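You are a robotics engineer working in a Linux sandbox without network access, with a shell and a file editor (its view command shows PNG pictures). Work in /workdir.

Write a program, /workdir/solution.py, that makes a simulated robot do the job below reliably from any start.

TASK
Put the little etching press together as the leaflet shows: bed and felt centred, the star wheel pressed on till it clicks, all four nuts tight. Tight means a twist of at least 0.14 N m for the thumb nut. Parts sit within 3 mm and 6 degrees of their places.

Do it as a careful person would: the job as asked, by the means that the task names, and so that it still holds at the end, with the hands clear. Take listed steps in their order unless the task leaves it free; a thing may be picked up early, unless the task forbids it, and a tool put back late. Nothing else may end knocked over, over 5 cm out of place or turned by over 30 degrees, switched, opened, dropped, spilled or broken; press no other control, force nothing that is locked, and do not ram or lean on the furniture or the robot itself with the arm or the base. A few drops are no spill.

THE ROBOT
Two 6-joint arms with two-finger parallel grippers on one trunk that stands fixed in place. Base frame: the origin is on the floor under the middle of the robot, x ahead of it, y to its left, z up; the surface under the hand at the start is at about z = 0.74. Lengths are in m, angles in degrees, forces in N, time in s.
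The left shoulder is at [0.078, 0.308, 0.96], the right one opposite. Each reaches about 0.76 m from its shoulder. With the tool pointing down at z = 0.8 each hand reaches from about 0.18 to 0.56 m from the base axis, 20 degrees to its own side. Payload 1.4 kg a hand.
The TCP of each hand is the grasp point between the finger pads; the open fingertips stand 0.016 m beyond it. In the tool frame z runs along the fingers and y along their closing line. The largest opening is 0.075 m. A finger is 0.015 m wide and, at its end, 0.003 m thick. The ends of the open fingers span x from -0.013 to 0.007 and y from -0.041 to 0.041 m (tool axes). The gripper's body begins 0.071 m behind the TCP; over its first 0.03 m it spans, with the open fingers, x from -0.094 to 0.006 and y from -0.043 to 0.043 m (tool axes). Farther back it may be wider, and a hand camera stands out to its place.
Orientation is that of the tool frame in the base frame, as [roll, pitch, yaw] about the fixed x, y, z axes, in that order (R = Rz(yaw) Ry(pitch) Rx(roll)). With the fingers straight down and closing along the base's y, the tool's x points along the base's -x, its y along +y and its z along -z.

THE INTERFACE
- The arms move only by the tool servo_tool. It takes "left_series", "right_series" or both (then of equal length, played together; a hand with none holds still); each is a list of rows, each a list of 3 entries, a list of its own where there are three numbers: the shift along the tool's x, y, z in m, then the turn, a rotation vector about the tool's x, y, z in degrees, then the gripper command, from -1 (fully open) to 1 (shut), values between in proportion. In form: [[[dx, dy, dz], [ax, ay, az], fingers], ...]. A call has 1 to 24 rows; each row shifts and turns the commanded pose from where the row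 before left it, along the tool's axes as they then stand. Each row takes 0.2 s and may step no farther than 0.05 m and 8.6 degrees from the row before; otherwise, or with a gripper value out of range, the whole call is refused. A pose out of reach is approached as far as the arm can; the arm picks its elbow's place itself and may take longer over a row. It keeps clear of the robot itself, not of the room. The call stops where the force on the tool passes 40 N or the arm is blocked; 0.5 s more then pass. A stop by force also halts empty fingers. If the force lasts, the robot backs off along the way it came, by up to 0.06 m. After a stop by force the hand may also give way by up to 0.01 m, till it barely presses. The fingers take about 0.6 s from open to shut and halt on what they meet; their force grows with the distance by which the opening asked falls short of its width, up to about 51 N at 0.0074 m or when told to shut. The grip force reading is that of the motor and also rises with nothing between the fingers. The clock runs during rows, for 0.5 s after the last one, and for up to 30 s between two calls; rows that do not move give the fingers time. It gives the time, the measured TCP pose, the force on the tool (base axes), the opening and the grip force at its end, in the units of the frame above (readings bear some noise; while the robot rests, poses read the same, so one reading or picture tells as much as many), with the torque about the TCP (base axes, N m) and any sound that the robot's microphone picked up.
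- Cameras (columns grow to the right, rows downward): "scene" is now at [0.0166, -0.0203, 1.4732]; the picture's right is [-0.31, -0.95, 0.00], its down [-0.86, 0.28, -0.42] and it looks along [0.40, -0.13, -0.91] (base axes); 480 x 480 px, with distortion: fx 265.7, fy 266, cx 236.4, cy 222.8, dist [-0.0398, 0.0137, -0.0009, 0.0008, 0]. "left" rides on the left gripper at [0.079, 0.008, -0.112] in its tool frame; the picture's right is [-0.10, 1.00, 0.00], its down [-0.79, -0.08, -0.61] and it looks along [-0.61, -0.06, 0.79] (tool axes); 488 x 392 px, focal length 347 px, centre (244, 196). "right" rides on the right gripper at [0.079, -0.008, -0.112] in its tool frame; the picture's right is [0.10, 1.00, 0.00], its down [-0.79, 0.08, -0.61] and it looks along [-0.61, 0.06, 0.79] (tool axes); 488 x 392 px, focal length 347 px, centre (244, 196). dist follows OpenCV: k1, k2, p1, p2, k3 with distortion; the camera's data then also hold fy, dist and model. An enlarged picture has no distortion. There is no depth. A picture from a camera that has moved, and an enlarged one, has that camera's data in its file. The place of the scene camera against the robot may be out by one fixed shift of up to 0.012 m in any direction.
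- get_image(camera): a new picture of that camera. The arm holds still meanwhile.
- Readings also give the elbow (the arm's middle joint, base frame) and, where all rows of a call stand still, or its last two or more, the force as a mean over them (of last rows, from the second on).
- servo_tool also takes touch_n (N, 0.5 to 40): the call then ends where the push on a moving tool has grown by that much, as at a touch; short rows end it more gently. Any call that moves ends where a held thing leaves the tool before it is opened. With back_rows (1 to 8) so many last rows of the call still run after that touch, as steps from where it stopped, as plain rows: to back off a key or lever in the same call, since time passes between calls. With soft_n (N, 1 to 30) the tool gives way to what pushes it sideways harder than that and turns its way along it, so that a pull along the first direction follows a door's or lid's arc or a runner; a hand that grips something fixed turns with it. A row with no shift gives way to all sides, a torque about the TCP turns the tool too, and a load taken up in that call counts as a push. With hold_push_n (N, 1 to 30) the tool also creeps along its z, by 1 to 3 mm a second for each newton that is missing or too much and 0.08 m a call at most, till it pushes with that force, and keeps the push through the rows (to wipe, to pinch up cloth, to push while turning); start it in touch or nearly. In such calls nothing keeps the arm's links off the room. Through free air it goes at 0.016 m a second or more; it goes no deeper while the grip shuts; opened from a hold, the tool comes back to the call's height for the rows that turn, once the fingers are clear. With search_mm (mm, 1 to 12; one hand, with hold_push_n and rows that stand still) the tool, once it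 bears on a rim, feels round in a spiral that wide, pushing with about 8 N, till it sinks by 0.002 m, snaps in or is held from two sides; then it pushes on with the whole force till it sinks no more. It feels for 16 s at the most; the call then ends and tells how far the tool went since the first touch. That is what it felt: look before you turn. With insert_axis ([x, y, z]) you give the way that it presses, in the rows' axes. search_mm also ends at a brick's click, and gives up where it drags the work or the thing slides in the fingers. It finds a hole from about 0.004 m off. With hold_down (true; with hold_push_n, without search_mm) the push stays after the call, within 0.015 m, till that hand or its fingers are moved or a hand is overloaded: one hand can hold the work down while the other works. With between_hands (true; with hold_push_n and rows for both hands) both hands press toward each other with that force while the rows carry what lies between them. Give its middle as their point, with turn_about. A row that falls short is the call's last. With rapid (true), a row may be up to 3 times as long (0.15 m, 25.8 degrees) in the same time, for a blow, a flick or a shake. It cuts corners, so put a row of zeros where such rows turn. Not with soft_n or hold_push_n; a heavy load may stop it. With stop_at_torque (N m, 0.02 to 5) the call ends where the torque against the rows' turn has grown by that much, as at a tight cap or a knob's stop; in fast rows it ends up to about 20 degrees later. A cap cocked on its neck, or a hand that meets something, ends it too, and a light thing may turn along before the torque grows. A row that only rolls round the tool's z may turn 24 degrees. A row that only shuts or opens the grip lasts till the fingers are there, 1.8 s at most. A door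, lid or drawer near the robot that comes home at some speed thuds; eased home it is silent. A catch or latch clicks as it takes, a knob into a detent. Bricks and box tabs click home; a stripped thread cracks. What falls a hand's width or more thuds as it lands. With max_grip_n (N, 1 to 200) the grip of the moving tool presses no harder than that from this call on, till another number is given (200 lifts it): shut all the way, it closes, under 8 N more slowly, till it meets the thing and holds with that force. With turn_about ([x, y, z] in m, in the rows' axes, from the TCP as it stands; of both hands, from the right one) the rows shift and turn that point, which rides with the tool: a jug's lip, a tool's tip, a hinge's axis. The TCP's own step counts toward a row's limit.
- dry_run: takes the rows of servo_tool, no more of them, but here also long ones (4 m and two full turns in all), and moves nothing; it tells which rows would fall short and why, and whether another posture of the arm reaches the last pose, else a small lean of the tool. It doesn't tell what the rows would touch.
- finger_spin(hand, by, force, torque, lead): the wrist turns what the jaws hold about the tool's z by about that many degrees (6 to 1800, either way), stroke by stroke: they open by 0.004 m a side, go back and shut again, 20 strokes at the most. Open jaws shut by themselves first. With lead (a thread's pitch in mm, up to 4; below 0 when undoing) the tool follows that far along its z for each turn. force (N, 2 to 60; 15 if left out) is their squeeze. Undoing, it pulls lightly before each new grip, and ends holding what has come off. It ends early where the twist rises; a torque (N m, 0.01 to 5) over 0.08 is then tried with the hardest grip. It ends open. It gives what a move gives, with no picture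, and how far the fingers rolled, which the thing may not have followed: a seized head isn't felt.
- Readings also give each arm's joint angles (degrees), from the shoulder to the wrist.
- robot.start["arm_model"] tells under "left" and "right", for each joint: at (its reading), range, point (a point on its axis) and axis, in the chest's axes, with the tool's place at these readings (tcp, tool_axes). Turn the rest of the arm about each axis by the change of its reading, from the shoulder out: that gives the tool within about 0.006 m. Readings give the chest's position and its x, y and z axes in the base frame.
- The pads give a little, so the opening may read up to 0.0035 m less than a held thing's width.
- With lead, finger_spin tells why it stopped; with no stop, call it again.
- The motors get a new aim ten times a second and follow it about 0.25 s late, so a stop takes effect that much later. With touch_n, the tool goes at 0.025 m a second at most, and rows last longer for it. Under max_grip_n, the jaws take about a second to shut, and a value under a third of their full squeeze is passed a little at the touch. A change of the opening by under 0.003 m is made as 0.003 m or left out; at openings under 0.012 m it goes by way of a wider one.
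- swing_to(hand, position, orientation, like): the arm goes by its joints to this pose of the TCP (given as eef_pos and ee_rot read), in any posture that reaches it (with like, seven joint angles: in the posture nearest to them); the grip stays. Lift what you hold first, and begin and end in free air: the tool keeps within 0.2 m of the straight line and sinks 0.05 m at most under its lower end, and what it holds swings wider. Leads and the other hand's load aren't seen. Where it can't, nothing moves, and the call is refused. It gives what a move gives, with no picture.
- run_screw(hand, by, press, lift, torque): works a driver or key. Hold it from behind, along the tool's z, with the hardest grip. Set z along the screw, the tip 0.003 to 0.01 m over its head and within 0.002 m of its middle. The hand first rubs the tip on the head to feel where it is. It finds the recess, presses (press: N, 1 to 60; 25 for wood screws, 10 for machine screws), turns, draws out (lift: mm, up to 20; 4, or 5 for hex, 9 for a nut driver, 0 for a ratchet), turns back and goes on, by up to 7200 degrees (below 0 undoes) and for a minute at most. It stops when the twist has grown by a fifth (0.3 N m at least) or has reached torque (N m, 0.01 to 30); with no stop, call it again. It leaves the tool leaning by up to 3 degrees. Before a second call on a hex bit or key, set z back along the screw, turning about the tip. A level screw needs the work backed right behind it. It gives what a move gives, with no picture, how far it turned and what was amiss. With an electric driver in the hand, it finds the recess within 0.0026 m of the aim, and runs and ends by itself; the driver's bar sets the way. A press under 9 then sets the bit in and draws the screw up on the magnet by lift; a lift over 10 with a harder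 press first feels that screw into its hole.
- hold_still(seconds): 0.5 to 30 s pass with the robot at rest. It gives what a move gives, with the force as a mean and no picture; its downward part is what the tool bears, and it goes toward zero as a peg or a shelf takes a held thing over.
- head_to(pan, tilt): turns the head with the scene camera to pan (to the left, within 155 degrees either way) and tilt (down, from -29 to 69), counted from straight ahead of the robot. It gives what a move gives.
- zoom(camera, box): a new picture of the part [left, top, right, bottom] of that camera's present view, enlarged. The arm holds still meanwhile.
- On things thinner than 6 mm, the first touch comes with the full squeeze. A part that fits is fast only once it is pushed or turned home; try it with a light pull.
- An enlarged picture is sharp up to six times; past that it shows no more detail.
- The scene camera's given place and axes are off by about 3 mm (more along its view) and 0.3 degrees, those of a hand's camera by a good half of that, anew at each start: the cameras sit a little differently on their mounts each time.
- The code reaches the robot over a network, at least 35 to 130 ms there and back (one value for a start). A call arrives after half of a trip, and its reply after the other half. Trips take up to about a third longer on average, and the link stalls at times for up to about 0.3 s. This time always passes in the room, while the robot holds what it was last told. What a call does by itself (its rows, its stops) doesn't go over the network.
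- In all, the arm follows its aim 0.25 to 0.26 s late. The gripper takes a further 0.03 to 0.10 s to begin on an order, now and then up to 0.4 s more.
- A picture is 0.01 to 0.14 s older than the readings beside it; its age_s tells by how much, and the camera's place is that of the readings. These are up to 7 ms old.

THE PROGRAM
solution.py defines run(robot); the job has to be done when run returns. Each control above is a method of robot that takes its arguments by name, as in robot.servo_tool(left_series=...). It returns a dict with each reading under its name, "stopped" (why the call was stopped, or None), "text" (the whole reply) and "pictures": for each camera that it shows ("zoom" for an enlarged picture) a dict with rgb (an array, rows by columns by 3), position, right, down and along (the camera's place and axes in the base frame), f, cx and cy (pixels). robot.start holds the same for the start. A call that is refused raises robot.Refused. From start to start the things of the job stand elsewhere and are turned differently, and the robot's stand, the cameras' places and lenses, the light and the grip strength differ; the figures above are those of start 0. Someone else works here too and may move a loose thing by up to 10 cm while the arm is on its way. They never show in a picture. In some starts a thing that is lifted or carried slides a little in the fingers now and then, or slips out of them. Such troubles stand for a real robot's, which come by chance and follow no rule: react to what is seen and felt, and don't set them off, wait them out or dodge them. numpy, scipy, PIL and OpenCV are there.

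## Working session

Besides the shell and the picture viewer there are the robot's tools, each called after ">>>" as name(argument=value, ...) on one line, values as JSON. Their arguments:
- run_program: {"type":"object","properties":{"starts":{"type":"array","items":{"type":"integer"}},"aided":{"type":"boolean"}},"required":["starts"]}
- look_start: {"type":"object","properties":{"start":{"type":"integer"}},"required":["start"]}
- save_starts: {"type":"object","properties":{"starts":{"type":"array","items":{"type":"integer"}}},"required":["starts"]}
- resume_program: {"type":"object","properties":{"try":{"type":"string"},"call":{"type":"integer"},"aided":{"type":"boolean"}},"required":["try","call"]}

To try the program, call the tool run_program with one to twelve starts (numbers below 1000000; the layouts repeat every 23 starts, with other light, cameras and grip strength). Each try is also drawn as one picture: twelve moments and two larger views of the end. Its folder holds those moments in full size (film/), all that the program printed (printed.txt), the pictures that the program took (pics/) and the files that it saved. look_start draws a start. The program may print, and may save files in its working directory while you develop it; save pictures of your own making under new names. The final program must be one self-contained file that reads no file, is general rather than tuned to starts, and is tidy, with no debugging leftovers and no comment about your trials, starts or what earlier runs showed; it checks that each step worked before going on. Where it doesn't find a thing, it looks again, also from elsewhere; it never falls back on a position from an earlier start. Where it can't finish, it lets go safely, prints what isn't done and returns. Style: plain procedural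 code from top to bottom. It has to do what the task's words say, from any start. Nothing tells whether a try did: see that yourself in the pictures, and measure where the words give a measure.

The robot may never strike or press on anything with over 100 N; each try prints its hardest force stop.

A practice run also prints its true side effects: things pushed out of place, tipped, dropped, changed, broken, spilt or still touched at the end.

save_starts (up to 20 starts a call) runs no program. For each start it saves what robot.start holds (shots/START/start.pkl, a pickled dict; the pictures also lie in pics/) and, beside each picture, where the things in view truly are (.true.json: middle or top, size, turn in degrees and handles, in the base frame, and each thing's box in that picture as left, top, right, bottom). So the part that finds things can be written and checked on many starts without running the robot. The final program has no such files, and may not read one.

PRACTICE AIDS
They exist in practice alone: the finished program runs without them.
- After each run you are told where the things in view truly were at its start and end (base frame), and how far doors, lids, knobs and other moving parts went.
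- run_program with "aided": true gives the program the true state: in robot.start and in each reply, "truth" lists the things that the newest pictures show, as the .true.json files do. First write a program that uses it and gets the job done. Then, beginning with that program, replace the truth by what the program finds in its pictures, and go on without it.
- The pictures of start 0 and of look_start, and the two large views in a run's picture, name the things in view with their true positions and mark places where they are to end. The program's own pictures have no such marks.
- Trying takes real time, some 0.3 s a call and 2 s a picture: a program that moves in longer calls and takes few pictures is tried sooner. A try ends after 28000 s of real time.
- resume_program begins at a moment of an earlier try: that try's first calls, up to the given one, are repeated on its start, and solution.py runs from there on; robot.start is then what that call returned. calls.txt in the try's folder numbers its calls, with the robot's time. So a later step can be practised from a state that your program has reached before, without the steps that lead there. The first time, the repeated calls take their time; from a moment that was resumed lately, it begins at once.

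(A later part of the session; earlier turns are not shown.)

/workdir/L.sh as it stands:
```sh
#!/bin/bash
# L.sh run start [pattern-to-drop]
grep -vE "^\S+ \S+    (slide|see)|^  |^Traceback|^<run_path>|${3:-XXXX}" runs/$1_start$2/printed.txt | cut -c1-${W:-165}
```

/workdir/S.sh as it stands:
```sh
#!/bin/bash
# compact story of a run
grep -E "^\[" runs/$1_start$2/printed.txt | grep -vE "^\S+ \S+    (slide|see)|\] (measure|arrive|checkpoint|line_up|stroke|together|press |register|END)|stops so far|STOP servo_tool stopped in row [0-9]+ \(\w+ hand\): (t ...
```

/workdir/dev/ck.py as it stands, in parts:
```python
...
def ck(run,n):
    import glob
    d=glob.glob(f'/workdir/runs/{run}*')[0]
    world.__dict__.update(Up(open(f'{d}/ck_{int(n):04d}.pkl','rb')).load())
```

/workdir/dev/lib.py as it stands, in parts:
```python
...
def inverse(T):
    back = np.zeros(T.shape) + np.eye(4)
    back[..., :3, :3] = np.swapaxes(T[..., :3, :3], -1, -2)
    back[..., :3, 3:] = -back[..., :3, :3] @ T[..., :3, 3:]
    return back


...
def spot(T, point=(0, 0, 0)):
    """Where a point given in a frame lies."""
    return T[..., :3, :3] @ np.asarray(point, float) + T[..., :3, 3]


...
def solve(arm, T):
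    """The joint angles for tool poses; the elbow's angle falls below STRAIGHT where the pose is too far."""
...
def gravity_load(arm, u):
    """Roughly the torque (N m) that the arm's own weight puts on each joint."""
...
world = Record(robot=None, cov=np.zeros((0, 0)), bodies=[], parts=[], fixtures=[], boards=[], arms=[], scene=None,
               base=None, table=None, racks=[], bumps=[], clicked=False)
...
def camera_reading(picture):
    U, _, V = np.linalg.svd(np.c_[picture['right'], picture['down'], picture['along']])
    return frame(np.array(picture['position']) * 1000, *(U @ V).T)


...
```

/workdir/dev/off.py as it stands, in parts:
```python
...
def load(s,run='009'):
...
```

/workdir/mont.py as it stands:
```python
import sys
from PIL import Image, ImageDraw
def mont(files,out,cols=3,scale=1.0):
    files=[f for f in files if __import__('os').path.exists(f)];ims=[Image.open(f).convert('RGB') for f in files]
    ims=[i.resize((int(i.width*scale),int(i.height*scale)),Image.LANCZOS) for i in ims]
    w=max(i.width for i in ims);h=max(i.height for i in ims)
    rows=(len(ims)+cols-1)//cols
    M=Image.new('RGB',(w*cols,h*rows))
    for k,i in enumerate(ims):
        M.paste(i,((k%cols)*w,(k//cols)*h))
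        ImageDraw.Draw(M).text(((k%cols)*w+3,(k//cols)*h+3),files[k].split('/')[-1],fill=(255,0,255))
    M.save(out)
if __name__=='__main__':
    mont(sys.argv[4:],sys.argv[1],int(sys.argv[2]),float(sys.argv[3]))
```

```bash
cd /workdir && W=150 ./S.sh 034 9 "register|lower True|release [0-9]" | cut -c1-150 | head -40
```

```text
[35 t72] [[ 0. 0. ]
[35 t72] better_stances [([470., 60., 30.]), array([470., 60., 15.])] 
[49 t135] grip base left True cost 4.1 open 9.9 hold [ 77. 35. 56. -0. -170. -0.] lean 10 
[58 t148] haul miss [-4.5 -2.7 -0. -0. -0. 0.1] 
[58 t148] better_stances [([470., 60., 30.]), array([470., 80., 15.])] 
[69 t175] grip nut left True cost 7.5 open 22.7 hold [ -0. 1. 16. 110. 143. -0.] lean 0 
[79 t192] put_down [444. 508. 747. 0. 0. 0.] 
[79 t192] set_aside True nut cpu5
[79 t192] better_stances [([470., 60., 30.]), array([470., 80., 15.])] 
[90 t213] grip base left True cost 6.0 open 17.8 hold [ 78. 43. 51. 98. 98. -45.] lean 50 
[103 t239] grip base right True cost 9.2 open 9.9 hold [-86. -35. 51. 0. 130. -0.] lean 50 
[109 t255] TEXT left hand out of reach, approached as far as the arm can: row 1 (row 1: the arm can't take that pose from this posture; short by 0.0 m
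[114 t260] haul miss [16.5 -0. -0.1 -0. -0. -1.9] cpu3
[114 t260] better_stances [] 
[126 t290] grip cheek left True cost 2.6 open 32.2 hold [ 23. 7. 109. 104. 104. -38.] lean 40 
[158 t343] grip cheek left True cost 2.7 open 32.2 hold [-23. 7. 109. 104. 104. -38.] lean 39 
[185 t388] grip guide left False cost 6.6 open 22.3 hold [ 0. 13. 11. 116. 116. -21.] lean 18 
[196 t404] grip guide left True cost 10.9 open 12.2 hold [ 0. 5. 14. 116. 116. -21.] lean 19 
[213 t429] lower False drop 0.0 miss [-0.9 -1.8 -8.1 -0.4 0. -1.2] 
[236 t475] lower False drop 0.0 miss [-1.5 0. -3.4 0.6 0. -0.3] cpu4
[249 t495] lower False drop 0.0 miss [-2.7 2.4 -9.5 2.4 0. 0.3] 
[261 t510] lower False drop 0.0 miss [-1.1 3.4 -8.8 3. 0. -0.1] 
[274 t528] lower False drop 0.0 miss [-2.3 2.3 -8.7 2.3 0. -0.2] 
[289 t547] lower False drop 0.0 miss [-2.1 -2.5 -6. 2.4 0. -2.4] 
[303 t568] lower False drop 0.0 miss [ -8.1 8.5 -25.8 2.8 0. -0.6] 
[323 t616] STOP stopped in row 10 (left hand): it sank and bears again, or is held from two sides
[323 t616] TEXT the left tool went since the first touch: [0.0099, 0.0029, -0.0076]
[323 t616] push_in stopped in row 10 (left hand): it sank and bears again, or i (8,) F [-1.27 3.38 8.73] T [-0.31 0.24 0.01] miss [-21.2 7.1 -21.6 -4.
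[328 t622] STOP stopped in row 4 (left hand): the held thing left the tool
[328 t622] TROUBLE the guide slipped out of the left hand 
[346 t659] STOP stopped in row 1 (left hand): the force on the tool passed its limit at 40 N (the readings are from after the stop)
[348 t662] grip guide left False cost 9.4 open 22.0 hold [ 0. 5. 14. 116. 116. -21.] lean 19 
[360 t678] grip guide left True cost 9.1 open 11.5 hold [ 0. 5. 14. 116. 116. -21.] lean 19 
[377 t699] lower False drop 0.0 miss [ 0.9 -0.8 -6.3 4.6 0. 1.3] 
[398 t740] lower False drop 0.0 miss [ 8.1 -12.3 -35.1 -0.2 0. 0.5] 
[414 t760] lower False drop 0.0 miss [ 10.8 -15.6 -32.3 -0.2 0. -0.7] 
[425 t772] STOP stopped in row 2 (left hand): the held thing left the tool
[425 t772] TROUBLE the guide slipped out of the left hand 
[465 t837] grip guide left True cost 11.0 open 12.6 hold [ 0. 5. 14. 116. 116. -21.] lean 19 
[482 t858] lower False drop 0.0 miss [-0.2 0.2 -5.2 1.2 0. 0.5] 
```

```bash
cd /workdir && W=170 ./L.sh 034 9 | grep -vE "\] (checkpoint|arrive)" | awk '/^\[185 /{f=1} f' | head -64; ls runs/034_start9/v_0{19,20,21,22,23}* | tr '\n' ' ' | sed 's#runs/034_start9/##g'
```

```text
[185 t388] grip guide left False cost 6.6 open 22.3 hold [  0.  13.  11. 116. 116. -21.] lean 18 
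[196 t404] grip guide left True cost 10.9 open 12.2 hold [  0.   5.  14. 116. 116. -21.] lean 19 
[200 t410] measure True guide miss [ -4.2   2.7 -38.    1.    0.   -1.4] in hand [   1.    1.   15. -117. -120.   26.] 
[203 t413] measure True guide miss [ -0.4   0.2 -23.5  -0.1   0.    0.5] in hand [   1.    1.   15. -118. -123.   34.] 
[206 t416] measure True guide miss [  6.5  -6.2 -25.6  -0.2   0.   -0. ] in hand [   1.    1.   16. -118. -121.   28.] 
[210 t426] line_up miss [ -0.9  -0.8 -16.5   0.1   0.    0.1] 
[211 t429]   STOP servo_tool stopped in row 12 (left hand): touch
[213 t429] measure True guide miss [-0.9 -1.8 -8.1 -0.4  0.  -1.2] in hand [   2.    1.   16. -117. -121.   28.] 
[213 t429] lower False drop 0.0 miss [-0.9 -1.8 -8.1 -0.4  0.  -1.2] 
[217 t441] measure False guide miss [ -1.3  -2.1 -19.8  -0.3   0.    0.3] in hand [   2.    0.   16. -117. -121.   28.] 
[222 t453] measure True guide miss [ -0.8   1.1 -25.5   3.7   0.   -2.5] in hand [  -2.    1.   13. -121. -122.   24.] 
[225 t457] measure True guide miss [  0.5  -2.1 -22.2 -10.1   0.    2.3] in hand [  -0.    2.   13. -113. -110.   24.] 
[229 t468] line_up miss [ -4.7   2.  -20.1   0.9   0.    0.1] 
[230 t471]   STOP servo_tool stopped in row 14 (left hand): touch
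[232 t471] measure True guide miss [-2.  -2.2 -4.1 -1.   0.  -0.3] in hand [   6.    1.   19. -110. -109.   24.] 
[236 t475] measure True guide miss [-1.5  0.  -3.4  0.6  0.  -0.3] in hand [   5.    1.   19. -109. -102.   13.] 
[236 t475] lower False drop 0.0 miss [-1.5  0.  -3.4  0.6  0.  -0.3] cpu4
[240 t481] measure True guide miss [  1.2  -1.8 -18.8   0.3   0.    0. ] in hand [   5.    1.   19. -109. -102.   14.] 
[243 t485] measure True guide miss [ -0.5   2.1 -17.8   6.3   0.    0. ] in hand [   2.    1.   18. -110. -102.    1.] 
[245 t491] line_up miss [ -0.4  -1.6 -16.9   0.2   0.   -0.1] cpu3
[249 t495] measure True guide miss [-2.7  2.4 -9.5  2.4  0.   0.3] in hand [   2.    1.   17. -111. -104.    0.] 
[249 t495] lower False drop 0.0 miss [-2.7  2.4 -9.5  2.4  0.   0.3] 
[253 t500] measure True guide miss [  0.4  -0.1 -23.2   0.3   0.    0.6] in hand [   2.    1.   17. -111. -104.    0.] 
[256 t503] measure True guide miss [  1.8   2.8 -18.2   0.4   0.   -0. ] in hand [   2.    1.   17. -111. -104.    0.] 
[257 t507] line_up miss [  0.6   0.4 -16.6  -0.3   0.   -0.2] 
[261 t510] measure True guide miss [-1.1  3.4 -8.8  3.   0.  -0.1] in hand [   2.    1.   17. -111. -105.   -2.] 
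[261 t510] lower False drop 0.0 miss [-1.1  3.4 -8.8  3.   0.  -0.1] 
[265 t515] measure True guide miss [ -0.3  -0.5 -21.7   0.3   0.   -0.2] in hand [   2.    1.   17. -111. -105.   -3.] 
[268 t519] measure True guide miss [ -0.9   0.6 -18.2   0.1   0.   -0.2] in hand [   2.    1.   17. -111. -105.   -3.] 
[270 t524] line_up miss [ -1.6  -0.5 -17.   -0.2   0.    0.1] 
[274 t528] measure True guide miss [-2.3  2.3 -8.7  2.3  0.  -0.2] in hand [   2.    1.   17. -112. -105.   -5.] 
[274 t528] lower False drop 0.0 miss [-2.3  2.3 -8.7  2.3  0.  -0.2] 
[278 t533] measure True guide miss [ -0.3  -0.5 -21.8   0.3   0.   -0.2] in hand [   2.    1.   17. -112. -107.   -4.] 
[281 t537] measure True guide miss [  1.8  -0.1 -17.1   0.6   0.   -0. ] in hand [   2.    1.   17. -113. -107.   -3.] 
[282 t540] line_up miss [  1.3  -0.2 -18.3   0.    0.   -0. ] 
[286 t544] measure True guide miss [-0.  -2.4 -6.2  2.5  0.   0.1] in hand [   6.    1.   18. -111. -106.   -9.] 
[287 t547]   STOP servo_tool stopped in row 5 (left hand): touch
[289 t547] measure True guide miss [-2.1 -2.5 -6.   2.4  0.  -2.4] in hand [   5.    1.   18. -111. -106.  -10.] 
[289 t547] lower False drop 0.0 miss [-2.1 -2.5 -6.   2.4  0.  -2.4] 
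[293 t552] measure True guide miss [  1.1   4.4 -25.4   4.6   0.   -0.4] in hand [   2.    1.   16. -111. -107.  -20.] 
[296 t556] measure True guide miss [ -7.3   7.6 -26.1   1.9   0.   -0.5] in hand [   2.    1.   17. -111. -107.  -20.] 
[300 t566] line_up miss [ -4.3   4.7 -21.4   1.1   0.   -0.2] 
[301 t568]   STOP servo_tool stopped in row 11 (left hand): touch
[303 t568] measure True guide miss [ -8.1   8.5 -25.8   2.8   0.   -0.6] in hand [   2.    1.   17. -110. -107.  -20.] 
[303 t568] lower False drop 0.0 miss [ -8.1   8.5 -25.8   2.8   0.   -0.6] 
[307 t580] measure True guide miss [ -4.7  12.8 -26.1   2.8   0.    1.3] in hand [   2.    1.   17. -111. -107.  -21.] 
[312 t590] measure True guide miss [ -8.1   5.3 -25.5   2.6   0.   -1.1] in hand [   2.    1.   17. -111. -107.  -21.] 
[315 t593] measure True guide miss [ -9.    4.8 -26.8   1.5   0.   -1. ] in hand [   2.    1.   17. -111. -107.  -21.] 
[319 t603] line_up miss [ -5.1   1.8 -20.6   0.7   0.   -0.1] 
[320 t606]   STOP servo_tool stopped in row 11 (left hand): touch
[322 t606] measure True guide miss [ -9.4   5.6 -26.4   1.9   0.   -0.5] in hand [   2.    1.   17. -110. -107.  -21.] 
[323 t616]   STOP servo_tool stopped in row 10 (left hand): it sank and bears again, or is held from two sides
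[323 t616]   TEXT servo_tool the left tool went since the first touch: [0.0099, 0.0029, -0.0076]
[323 t616] push_in stopped in row 10 (left hand): it sank and bears again, or i (8,) F [-1.27  3.38  8.73] T [-0.31  0.24  0.01] miss [-21.2   7.1 -21.6  -4.7   0.   -3. 
[327 t620] measure True guide miss [-13.7  10.3 -12.9   1.4   0.   -0.2] in hand [   3.    1.   17. -111. -107.  -20.] 
[328 t622]   STOP servo_tool stopped in row 4 (left hand): the held thing left the tool
[328 t622] TROUBLE the guide slipped out of the left hand ['g', 'push_in', 'servo', 'lose_load']
Trouble: the guide slipped out of the left hand
[333 t634] register guide q0.73 [580. 165. 747.   0.  -0.  76.] 
[346 t659]   STOP servo_tool stopped in row 1 (left hand): the force on the tool passed its limit at 40 N (the readings are from after the stop)
[346 t659]   TEXT servo_tool stops so far: 1, the hardest at 40 N
[347 t660]   TEXT servo_tool stops so far: 1, the hardest at 40 N
[348 t662]   TEXT servo_tool stops so far: 1, the hardest at 40 N
[348 t662] grip guide left False cost 9.4 open 22.0 hold [  0.   5.  14. 116. 116. -21.] lean 19 
v_0191_left_guide.jpg v_0198_left_guide.jpg v_0200_left_guide.jpg v_0202_left_guide.jpg v_0203_scene_guide.jpg v_0205_left_guide.jpg v_0206_scene_guide.jpg v_0212_left_guide.jpg v_0213_scene_guide.jpg v_0217_right_guide.jpg v_0221_left_guide.jpg v_0222_scene_guide.jpg v_0224_left_guide.jpg v_0225_scene_guide.jpg v_0231_left_guide.jpg v_0232_scene_guide.jpg v_0235_left_guide.jpg v_0236_scene_guide.jpg v_0239_left_guide.jpg 
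```

```bash
cd /workdir && cd runs/034_start9 && python3 ../../mont.py /tmp/m.png 4 0.8 v_018*_left_guide.jpg v_0191_left_guide.jpg v_0198_left_guide.jpg v_0200_left_guide.jpg v_0202_left_guide.jpg v_0203_scene_guide.jpg v_0205_left_guide.jpg v_0206_scene_guide.jpg v_0212_left_guide.jpg v_0217_right_guide.jpg v_0221_left_guide.jpg; ls v_018*
```

```text
v_0180_left_cheek.jpg
v_0181_scene_cheek.jpg
v_0185_left_guide.jpg
v_0188_left_guide.jpg
```

View /tmp/m.png

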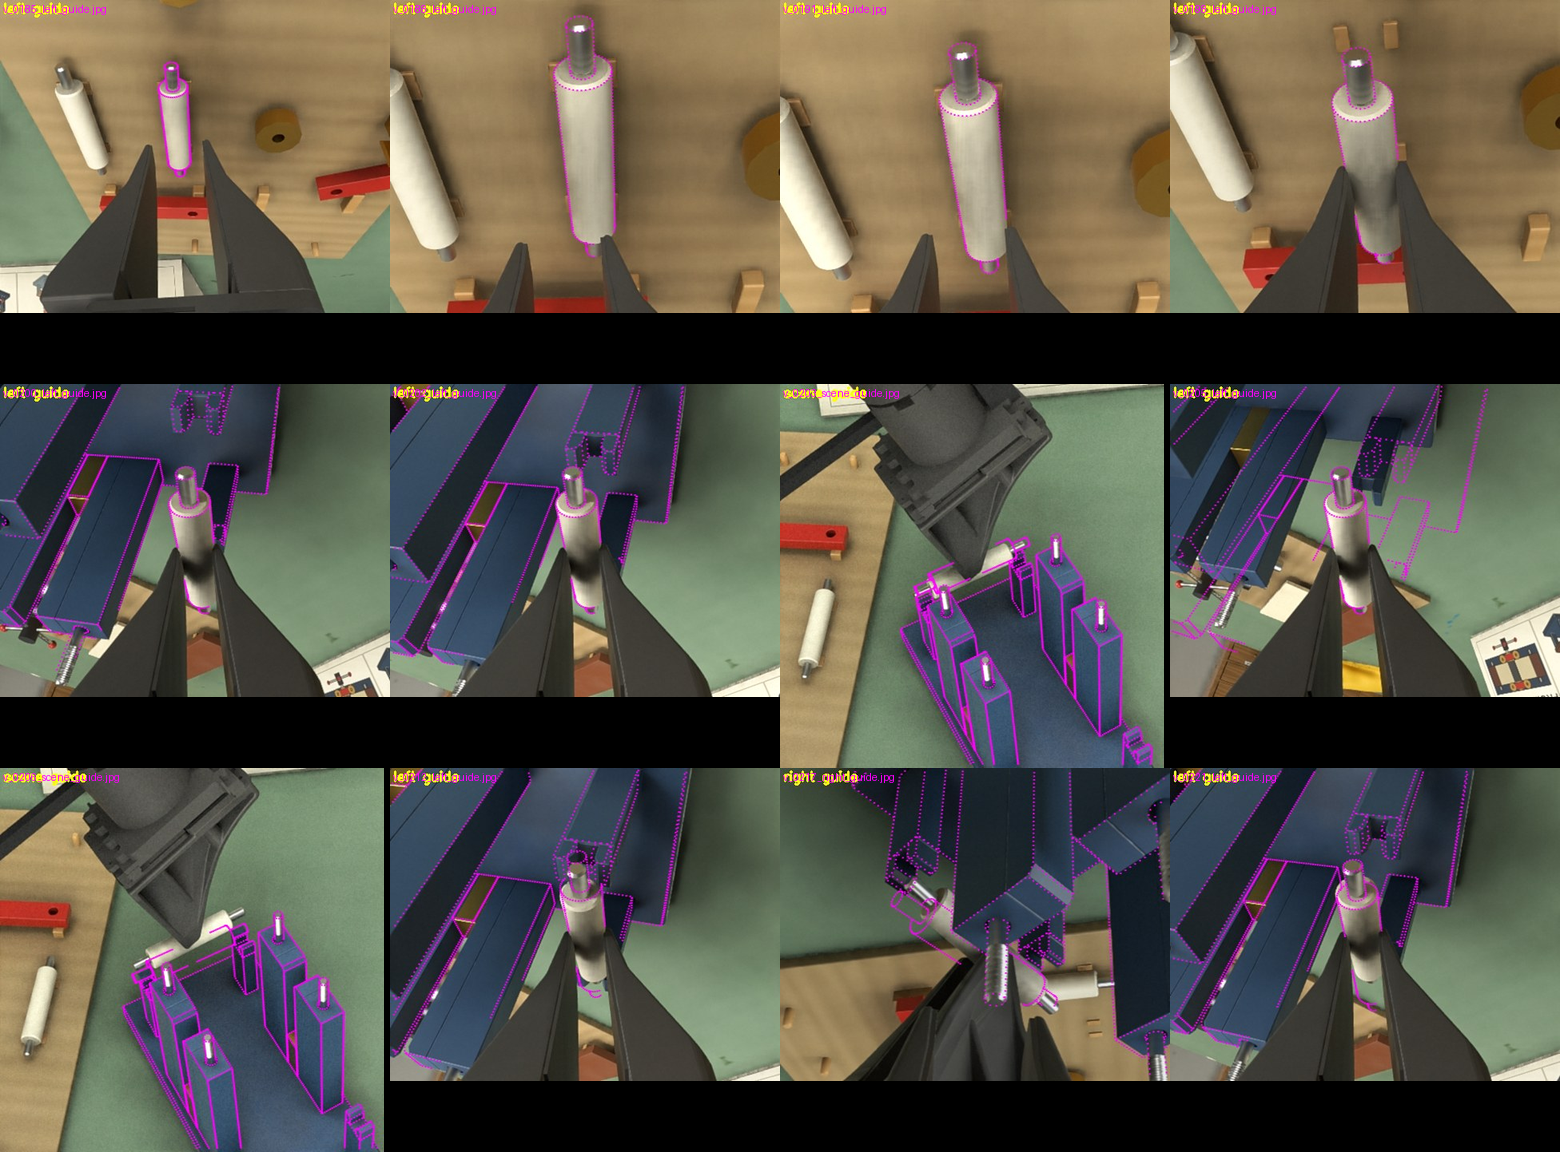

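```bash
cd /workdir && grep -E "^\[(19[6-9]|20[0-9]|21[0-3]) " runs/034_start9/printed.txt | cut -c1-210; cat src/30*.py | head -70
```

```text
[196 t404] grip guide left True cost 10.9 open 12.2 hold [  0.   5.  14. 116. 116. -21.] lean 19 
[197 t406]    slide left miss [ 0.2 -0.3  4.5  0.  -0.1 -0.1] F [ 1.4  0.7 -1.6]
[198 t406]    see left guide True 0.75 n172 s0.7 [ 0.3  0.8 -0.5  0.3 -0.4 -0.3] 
[200 t410]    see left base True 0.73 n317 s3.2 [-1.8  1.  -1.   0.3  0.6 -0.1] 
[200 t410]    see left cheek True 0.83 n447 s3.1 [-0.8 -1.7 -1.4 -0.1  0.5  0. ] 
[200 t410]    see left cheek True 0.84 n120 s3.3 [-0.3  1.  -0.7  0.   0.5 -0.8] 
[200 t410]    see left guide True 0.76 n153 s0.9 [-0.1  0.3  0.2  0.7 -0.6 -0. ] 
[200 t410] measure True guide miss [ -4.2   2.7 -38.    1.    0.   -1.4] in hand [   1.    1.   15. -117. -120.   26.] 
[201 t413] arrive [-0.4  0.2 -1.8 -0.  -0.  -0.4] 
[202 t413]    see left base True 0.72 n326 s2.9 [ 4.2 -2.6  2.1 -0.  -0.3  0.9] 
[202 t413]    see left cheek True 0.83 n413 s2.1 [-0.2  0.3 -0.4  0.1 -0.2  0. ] 
[202 t413]    see left cheek True 0.85 n199 s3.1 [-0.1  1.  -0.3 -0.1  0.1 -0.2] 
[202 t413]    see left guide True 0.76 n153 s1.1 [ 0.1 -0.3 -0.3  2.6 -4.1 -0. ] 
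[203 t413]    see scene base True 0.68 n630 s1.6 [-3.5  1.9  0.5  0.2  0.1  0.1] 
[203 t413]    see scene cheek True 0.79 n373 s1.1 [ 1.1  0.  -1.6  0.1 -0.1  0.1] 
[203 t413]    see scene cheek True 0.80 n348 s0.8 [ 4.4  1.3 -7.8  0.  -0.  -0. ] 
[203 t413]    see scene guide False 0.74 n116 s6.3 [  3.8   2.8 -10.9   0.2  -0.8   0.8] 
[203 t413] measure True guide miss [ -0.4   0.2 -23.5  -0.1   0.    0.5] in hand [   1.    1.   15. -118. -123.   34.] 
[204 t416] arrive [ 8.5 -1.8 -8.8 -0.1 -0.5 -0. ] 
[205 t416]    see left base False 0.16 n374 s1.6 [ 0.1 -0.9  0.8 -0.1 -0.2 -0. ] 
[205 t416]    see left cheek False 0.24 n344 s2.5 [-0.3  1.2  0.7  0.   0.4  0. ] 
[205 t416]    see left cheek False 0.22 n234 s3.3 [ 2.1  0.4  2.7 -0.1 -0.2  0.1] 
[205 t416]    see left guide True 0.78 n152 s1.3 [-0.1 -0.1  0.  -2.2  3.6 -0.1] 
[206 t416]    see scene base True 0.68 n601 s1.1 [-0.1  0.1  0.2  0.1  0.1 -0. ] 
[206 t416]    see scene cheek True 0.80 n369 s1.0 [ 2.1  0.2 -3.2  0.1 -0.1 -0. ] 
[206 t416]    see scene cheek True 0.81 n355 s1.1 [ 3.6  1.1 -6.1  0.1 -0.1 -0. ] 
[206 t416]    see scene guide False 0.41 n88 s2.7 [ 31.1   5.8 -45.8   0.   -0.5   0.1] 
[206 t416] measure True guide miss [  6.5  -6.2 -25.6  -0.2   0.   -0. ] in hand [   1.    1.   16. -118. -121.   28.] 
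[207 t419] arrive [ 3.3  1.3 -1.  -0.  -0.7  0.2] 
[208 t422] arrive [-2.3  0.5 -0.8  0.1  0.7  0.2] 
[209 t424] arrive [-2.4  0.1 -1.5  0.   0.6  0.2] 
[210 t426] arrive [-0.3 -1.2 -0.  -0.1  0.2  0.1] 
[210 t426] line_up miss [ -0.9  -0.8 -16.5   0.1   0.    0.1] 
[211 t429]   STOP servo_tool stopped in row 12 (left hand): touch
[211 t429]    slide left miss [-1.3 -0.1 -8.6 -0.   0.3 -1.1] F [ 2.  -0.7  2. ]
[212 t429]    see left base True 0.73 n311 s3.1 [ 2.5 -0.8  0.8  0.1 -0.4 -0.2] 
[212 t429]    see left cheek True 0.84 n363 s3.3 [-0.6 -2.9 -1.2 -0.2  0.4 -0.4] 
[212 t429]    see left cheek True 0.86 n159 s3.0 [-1.4 -1.  -0.7  0.   0.4 -0. ] 
[212 t429]    see left guide False 0.48 n140 s3.0 [ 0.  -1.8 -0.5  0.1  0.1 -0.6] 
[213 t429]    see scene base True 0.67 n609 s2.6 [0.9 0.9 0.2 0.2 0.  0.5] 
[213 t429]    see scene cheek True 0.80 n371 s1.4 [ 2.4  0.4 -3.   0.1 -0.1  0.2] 
[213 t429]    see scene cheek True 0.81 n355 s1.9 [ 2.5  0.4 -5.5  0.  -0.2  0.1] 
[213 t429]    see scene guide True 0.51 n62 s2.4 [  9.8   2.5 -16.2   0.3   0.6  -0.3] 
[213 t429] measure True guide miss [-0.9 -1.8 -8.1 -0.4  0.  -1.2] in hand [   2.    1.   16. -117. -121.   28.] 
[213 t429] lower False drop 0.0 miss [-0.9 -1.8 -8.1 -0.4  0.  -1.2] 


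# ---------------------------------------------------------------- the arms' geometry

SHOULDER = np.array([60, 300, 960.])
UPPER_ARM, FOREARM, WRIST, HAND = 264, np.array([-60, 0, 245.]), 74, np.array([44, 0, 166.2])
STRAIGHT = np.arctan2(-FOREARM[0], FOREARM[2]) / RAD
LOWEST = np.array([-100, -88, STRAIGHT, -88, -88, -118])
HIGHEST = np.array([100, 118, 170, 88, 88, 118])
JOINT_AXES = np.array([Z, Y, Y, Y, X, Z])

# The torque (N m) of each joint's motor for each degree by which the joint trails its aim.
STIFFNESS = np.array([4.5, 5, 5, 0.18, 0.18, 0.18])


def links(arm, u):
    """The frames of the six joints and of the tool for joint angles u."""
    offsets = [SHOULDER * [1, arm.side, 1], 20 * X, UPPER_ARM * Z, FOREARM, WRIST * Z, 0 * Z]
    T, frames = np.eye(4), []
    for j, offset in enumerate(offsets):
        T = T @ shift(offset) @ turn(JOINT_AXES[j], u[..., j])
        frames.append(T)
    return frames + [T @ shift(HAND)]


def forward(arm, u):
    return links(arm, u)[-1]


def solve(arm, T):
    """The joint angles for tool poses; the elbow's angle falls below STRAIGHT where the pose is too far."""
    w = spot(T, -HAND) - SHOULDER * [1, arm.side, 1]
    heading = np.arctan2(w[..., 1], w[..., 0]) / RAD
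    M = turn(Z, -heading) @ T
    pitch = np.arctan2(M[..., 0, 2], M[..., 2, 2])
    out = np.hypot(w[..., 0], w[..., 1]) - 20 - WRIST * np.sin(pitch)
    up = w[..., 2] - WRIST * np.cos(pitch)
    forearm = norm(FOREARM)
    cosine = (out ** 2 + up ** 2 - UPPER_ARM ** 2 - forearm ** 2) / (2 * UPPER_ARM * forearm)
    bend = np.arccos(np.clip(cosine, -1, 1))
    shoulder = (np.arctan2(out, up) - np.arctan2(forearm * np.sin(bend), UPPER_ARM + forearm * np.cos(bend))) / RAD
    elbow = STRAIGHT + bend / RAD - 100 * np.maximum(cosine - 1, 0)
    return np.stack([heading, shoulder, elbow, (pitch / RAD - shoulder - elbow + 180) % 360 - 180,
                     np.arcsin(np.clip(-M[..., 1, 2], -1, 1)) / RAD, np.arctan2(M[..., 1, 0], M[..., 1, 1]) / RAD], -1)


def gravity_load(arm, u):
    """Roughly the torque (N m) that the arm's own weight puts on each joint."""
    frames = links(arm, u)
    at = [spot(T) for T in frames]
    weights = [(1, 12, (at[1] + at[2]) / 2), (2, 9, (at[2] + at[3]) / 2), (3, 4.5, spot(frames[3], [-40, 0, 52])),
               (4, 4, at[4]), (5, 6.5, spot(frames[6], [-44, 0, -90]))]
    torques = [sum((np.cross(centre - at[j], -weight * Z) * (frames[j][..., :3, :3] @ JOINT_AXES[j])).sum(-1)
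                   for link, weight, centre in weights if link >= j) for j in range(6)]
    return np.stack(torques, -1) / 1000


LIMBS = [(1, make_shape([rod([0, 0, -60], [0, 0, UPPER_ARM + 30], 48)], 50)),
         (2, make_shape([rod([-50, 0, -20], FOREARM + 30 * Z, 48)], 50)),
         (3, make_shape([rod([-25, 0, -30], [-25, 0, WRIST + 25], 52)], 50))]


def limbs(arm, u):
    """The shapes of the upper arm, forearm and wrist, with their poses."""
    frames = links(arm, u)
    return [(shape, frames[j]) for j, shape in LIMBS]
```

```bash
cd /workdir && cat src/40*.py
```

```text
# ---------------------------------------------------------------- what is known, and how well

world = Record(robot=None, cov=np.zeros((0, 0)), bodies=[], parts=[], fixtures=[], boards=[], arms=[], scene=None,
               base=None, table=None, racks=[], bumps=[], clicked=False)

USUAL_LOAD = np.array([0, 9, 5, 0.4, 0, 0])
PLAY = np.array([0.17, 0.06, 0.04, 0.05, 0.1, 0.08])
WANDER = np.array([0.05, 0.07, 0.07, 0.1, 0.1, 0.1])


def claim(sigmas):
    """Add unknowns with these standard deviations to the filter and return their indices."""
    count = len(world.cov)
    world.cov = np.pad(world.cov, (0, len(sigmas)))
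    world.cov[count:, count:] = np.diag(np.square(sigmas))
    return slice(count, count + len(sigmas))


def six(mm, degrees):
    """Standard deviations of a pose; each argument is one number, or a pair for level and upright."""
    return np.concatenate([np.broadcast_to(v, 2)[[0, 0, 1]] for v in (mm, degrees)]).astype(float)


def add_body(T, sigmas, on=None, **more):
    """A rigid body with pose T in the frame of what it is on: an arm, another body or (None) the room."""
    body = Record(T=T, on=on, slot=claim(sigmas), **more)
    world.bodies.append(body)
    return body


def is_arm(thing):
    return hasattr(thing, 'side')


def error_terms(arm, u, play):
    """A joint is off by a constant, by its sag, by its play and by a wandering rest: the four factors."""
    return np.stack([1 + 0 * u, gravity_load(arm, u) - USUAL_LOAD, play + 0 * u, 1 + 0 * u], axis=-2)


def joint_error(arm, u, play=0):
    return (error_terms(arm, u, play) * arm.error).sum(-2)


def true_joints(arm):
    return arm.read + joint_error(arm, arm.read, arm.play)


def where(thing):
    """The pose of a body, or of an arm's tool, in the room."""
    if thing is None:
        return np.eye(4)
    return thing.tool if is_arm(thing) else where(thing.on) @ thing.T


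def both(R):
    return np.kron(np.eye(2), R[:3, :3])


def lever(offset):
    """How a point at an offset shifts and turns with a nudge."""
    L = np.eye(6)
    L[:3, 3:] = np.cross(np.eye(3), offset).T * RAD
    return L


def sway(thing, point):
    """How a point riding on a thing shifts and turns with each unknown of the filter."""
    J = np.zeros((6, len(world.cov)))
    if thing is None:
        return J
    if is_arm(thing):
        frames = links(thing, true_joints(thing))
        axes = [T[:3, :3] @ axis for T, axis in zip(frames, JOINT_AXES)]
        screws = np.array([np.r_[np.cross(a, point - spot(T)) * RAD, a] for T, a in zip(frames, axes)]).T
        J[:, thing.slot] = np.hstack([screws * term for term in error_terms(thing, thing.read, thing.play)])
        return J
    J[:, thing.slot] = lever(point - spot(where(thing))) @ both(where(thing.on))
    return J + sway(thing.on, point)


def absorb(H, information, pull):
    """Kalman update with a measurement of H @ unknowns, given by its information matrix and vector."""
    cross = world.cov @ H.T
    gain = cross @ np.linalg.inv(np.eye(len(H)) + information @ H @ cross)
    change = gain @ pull
    world.cov = world.cov - gain @ information @ cross.T
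    world.cov = (world.cov + world.cov.T) / 2
    for body in world.bodies:
        body.T = nudge(body.T, change[body.slot])
    for arm in world.arms:
        arm.error += change[arm.slot].reshape(4, 6)
        arm.tool = forward(arm, true_joints(arm))


def spread(body, sigmas):
    """The covariance of a body's pose if it shifts, and turns about its middle or the fingers, by sigmas."""
    pivot = PINCH if is_arm(body.on) else spot(body.T, (body.shape.low + body.shape.high) / 2)
    L = lever(spot(body.T) - pivot) * sigmas
    return L @ L.T


def assume(body, T, sigmas):
    """Take it as measured that a body has the pose T on what it is on."""
    information = np.linalg.inv(spread(body, sigmas))
    absorb(np.eye(len(world.cov))[body.slot], information, information @ between(body.T, T))


def loosen(body, sigmas):
    """Allow for the body having moved."""
    world.cov[body.slot, body.slot] += spread(body, sigmas)


def unsettle(arm):
    """Allow for the joints having given way, unread, to a new load."""
    rest = slice(arm.slot.stop - 6, arm.slot.stop)
    world.cov[rest, rest] += np.diag(WANDER ** 2)


def attach(body, holder):
    """From now on the body rides on holder."""
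    T = where(body)
    F = both(where(holder)).T @ (sway(body, spot(T)) - sway(holder, spot(T)))
    rows = F @ world.cov
    rows[:, body.slot] = rows @ F.T
    world.cov[body.slot, :], world.cov[:, body.slot] = rows, rows.T
    body.T, body.on = inverse(where(holder)) @ T, holder


def restart(body, T, sigmas, holder=None):
    """Forget where a body was, and begin anew from a pose in the room."""
    world.cov[body.slot, :] = world.cov[:, body.slot] = 0
    body.T, body.on = inverse(where(holder)) @ T, holder
    loosen(body, sigmas)


def note_joints(arm, u):
    """Follow the arm to new joint readings."""
    change = u - arm.read
    play = np.clip(arm.play + change / PLAY, -1, 1)
    keep = np.exp(-np.abs(change).max() / 25)
    rest = slice(arm.slot.stop - 6, arm.slot.stop)
    world.cov[rest, :] *= keep
    world.cov[:, rest] *= keep
    world.cov[rest, rest] += np.diag((1 - keep ** 2) * WANDER ** 2 + (0.15 * PLAY * (play - arm.play)) ** 2)
    arm.error[3] *= keep
    arm.read, arm.play = u, play
    arm.tool = forward(arm, true_joints(arm))


def tool_reading(reply, arm):
    T = shift(np.array(reply[arm.name + '_eef_pos']) * 1000)
    T[:3, :3] = Rotation.from_euler('xyz', reply[arm.name + '_ee_rot'], degrees=True).as_matrix()
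    return T


def camera_reading(picture):
    U, _, V = np.linalg.svd(np.c_[picture['right'], picture['down'], picture['along']])
    return frame(np.array(picture['position']) * 1000, *(U @ V).T)


def add_camera(name, picture, T, sigmas, on=None):
    height, width = picture['rgb'].shape[:2]
    return add_body(T, sigmas, on, name=name, given=T, size=np.array([width, height]), f=picture['f'],
                    centre=np.array([picture['cx'], picture['cy']]), barrel=picture.get('dist', [0, 0])[:2])


def wake(robot):
    """Set up the arms and cameras from the first readings."""
    world.robot = robot
    pictures = robot.start['pictures']
    world.scene = add_camera('scene', pictures['scene'], camera_reading(pictures['scene']), six(7, 0.4))
    for name, side in (('left', 1), ('right', -1)):
        sigmas = np.r_[2, 2.5, 2, 3, 1.5, 2.5, 0, 0.25, 0.25, 0.3, 0.3, 0.3, 0.04 + 0 * PLAY, WANDER]
        arm = Record(name=name, side=side, slot=claim(sigmas), error=np.zeros((4, 6)), play=np.zeros(6), load=None,
                     opening=robot.start[name + '_opening'] * 1000, fingers=-1.0, force=np.zeros(3))
        arm.error[2] = -PLAY
        arm.aim = tool_reading(robot.start, arm)
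        arm.read = solve(arm, arm.aim)
        arm.tool = arm.aim
        arm.camera = add_camera(name, pictures[name], inverse(arm.aim) @ camera_reading(pictures[name]),
                                six(1.5, 0.25), arm)
        world.arms.append(arm)
```

```bash
cd /workdir && grep -nE " 4(0[6-9]|1[0-9]|2[0-9])\.[0-9]" runs/034_start9/calls.txt | cut -c1-200 | head -30; ls runs/034_start9/ | grep ck_ | tr '\n' ' '; cat dev/ck.py; ls runs/034_start9/pics | sed -n 100,104p
```

```text
199:199 409.8 s servo_tool
200:200 409.8 s zoom
201:201 412.6 s servo_tool
202:202 412.6 s zoom
203:203 413.1 s zoom
204:204 415.9 s servo_tool
205:205 416.0 s zoom
206:206 416.7 s zoom
207:207 419.3 s servo_tool
208:208 421.5 s servo_tool
209:209 423.7 s servo_tool
210:210 425.9 s servo_tool
211:211 428.9 s servo_tool
212:212 429.0 s zoom
213:213 429.9 s zoom
ck_0035.pkl ck_0147.pkl ck_0181.pkl ck_0185.pkl ck_0328.pkl ck_0348.pkl ck_0425.pkl ck_0513.pkl ck_0533.pkl ck_0534.pkl ck_0566.pkl from off import *
def ck(run,n):
    import glob
    d=glob.glob(f'/workdir/runs/{run}*')[0]
    world.__dict__.update(Up(open(f'{d}/ck_{int(n):04d}.pkl','rb')).load())
169_zoom.png
172_zoom.json
172_zoom.png
173_zoom.json
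173_zoom.png
```

```bash
cd /workdir && cat > dev/t1.py <<'E'
from ck import *
import json,glob
ck('034_start9',185)
arm=world.arms[0]
np.set_printoptions(precision=1,suppress=True,linewidth=200)
print(arm.error)
for f in sorted(glob.glob('/workdir/runs/034_start9/pics/*.json')):
    n=int(f.split('/')[-1].split('_')[0])
    if 190<=n<=240:
        d=json.load(open(f))
        if abs(d['position'][2]-1.47)>0.1 and d['position'][1]>-0.1:
            T=camera_reading(d)@inverse(arm.camera.given)
            u=solve(arm,T)
            print(n,spot(T),u,d.get('age_s'),gravity_load(arm,u).round(2))
E
cd dev && python3 t1.py
```

```text
[[-2.3 -0.2 -0.2 -3.9 -2.8 -2.5]
 [ 0.   0.  -0.   0.1  0.3  0. ]
 [-0.1 -0.  -0.  -0.  -0.1 -0.1]
 [-0.  -0.  -0.   0.  -0.  -0. ]]
191 [ 438.    42.4 1008.9] [-29.6  23.4  72.8  54.4  18.6  22.6] 0.1 [ 0.   8.9  5.8  0.9 -0.1  0. ]
193 [ 440.6   40.1 1003. ] [-29.6  23.4  74.4  52.1  19.1  23.8] 0.098 [ 0.   8.9  5.8  0.9 -0.1  0. ]
196 [445.   37.9 999.6] [-29.6  22.4  77.4  48.   19.   23.5] 0.103 [ 0.   8.9  5.8  0.9 -0.1  0. ]
205 [445.   37.3 857.2] [-29.7  29.2 100.4  19.   18.8  23.3] 0.11 [ 0.   9.2  5.3  0.9 -0.1  0. ]
209 [454.1  32.5 913.2] [-29.6  25.   94.3  26.3  19.1  23.3] 0.128 [ 0.   9.1  5.7  1.  -0.1  0. ]
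214 [477.3 284.1 799.8] [ 0.4 38.7 94.4 33.6  6.1 -1.5] 0.13 [ 0.   9.8  4.8  0.5 -0.1  0. ]
217 [502.7 275.  794.3] [-1.4 42.3 89.4 32.5  4.7 -1. ] 0.118 [ 0.  10.3  4.9  0.6 -0.  -0. ]
221 [500.6 278.2 785.9] [-1.2 43.2 89.8 31.8  4.5  0.3] 0.107 [ 0.  10.3  4.9  0.6 -0.  -0. ]
228 [494.9 281.9 793.1] [-0.9 41.8 90.5 33.2  3.9 -0.1] 0.105 [ 0.  10.2  4.9  0.6 -0.   0. ]
230 [514.7 122.6 857.2] [-15.7  61.6  40.2  74.3  25.8  37.7] 0.12 [ 0.  12.2  5.2  0.3 -0.2 -0. ]
232 [511.  121.9 845.4] [-15.6  64.6  37.5  76.5  26.9  39. ] 0.124 [ 0.  12.3  5.1  0.2 -0.2 -0. ]
236 [504.5 124.1 849. ] [-13.9  72.5  22.7  88.2  31.9  39.8] 0.113 [ 0.  12.5  5.   0.1 -0.3 -0. ]
```

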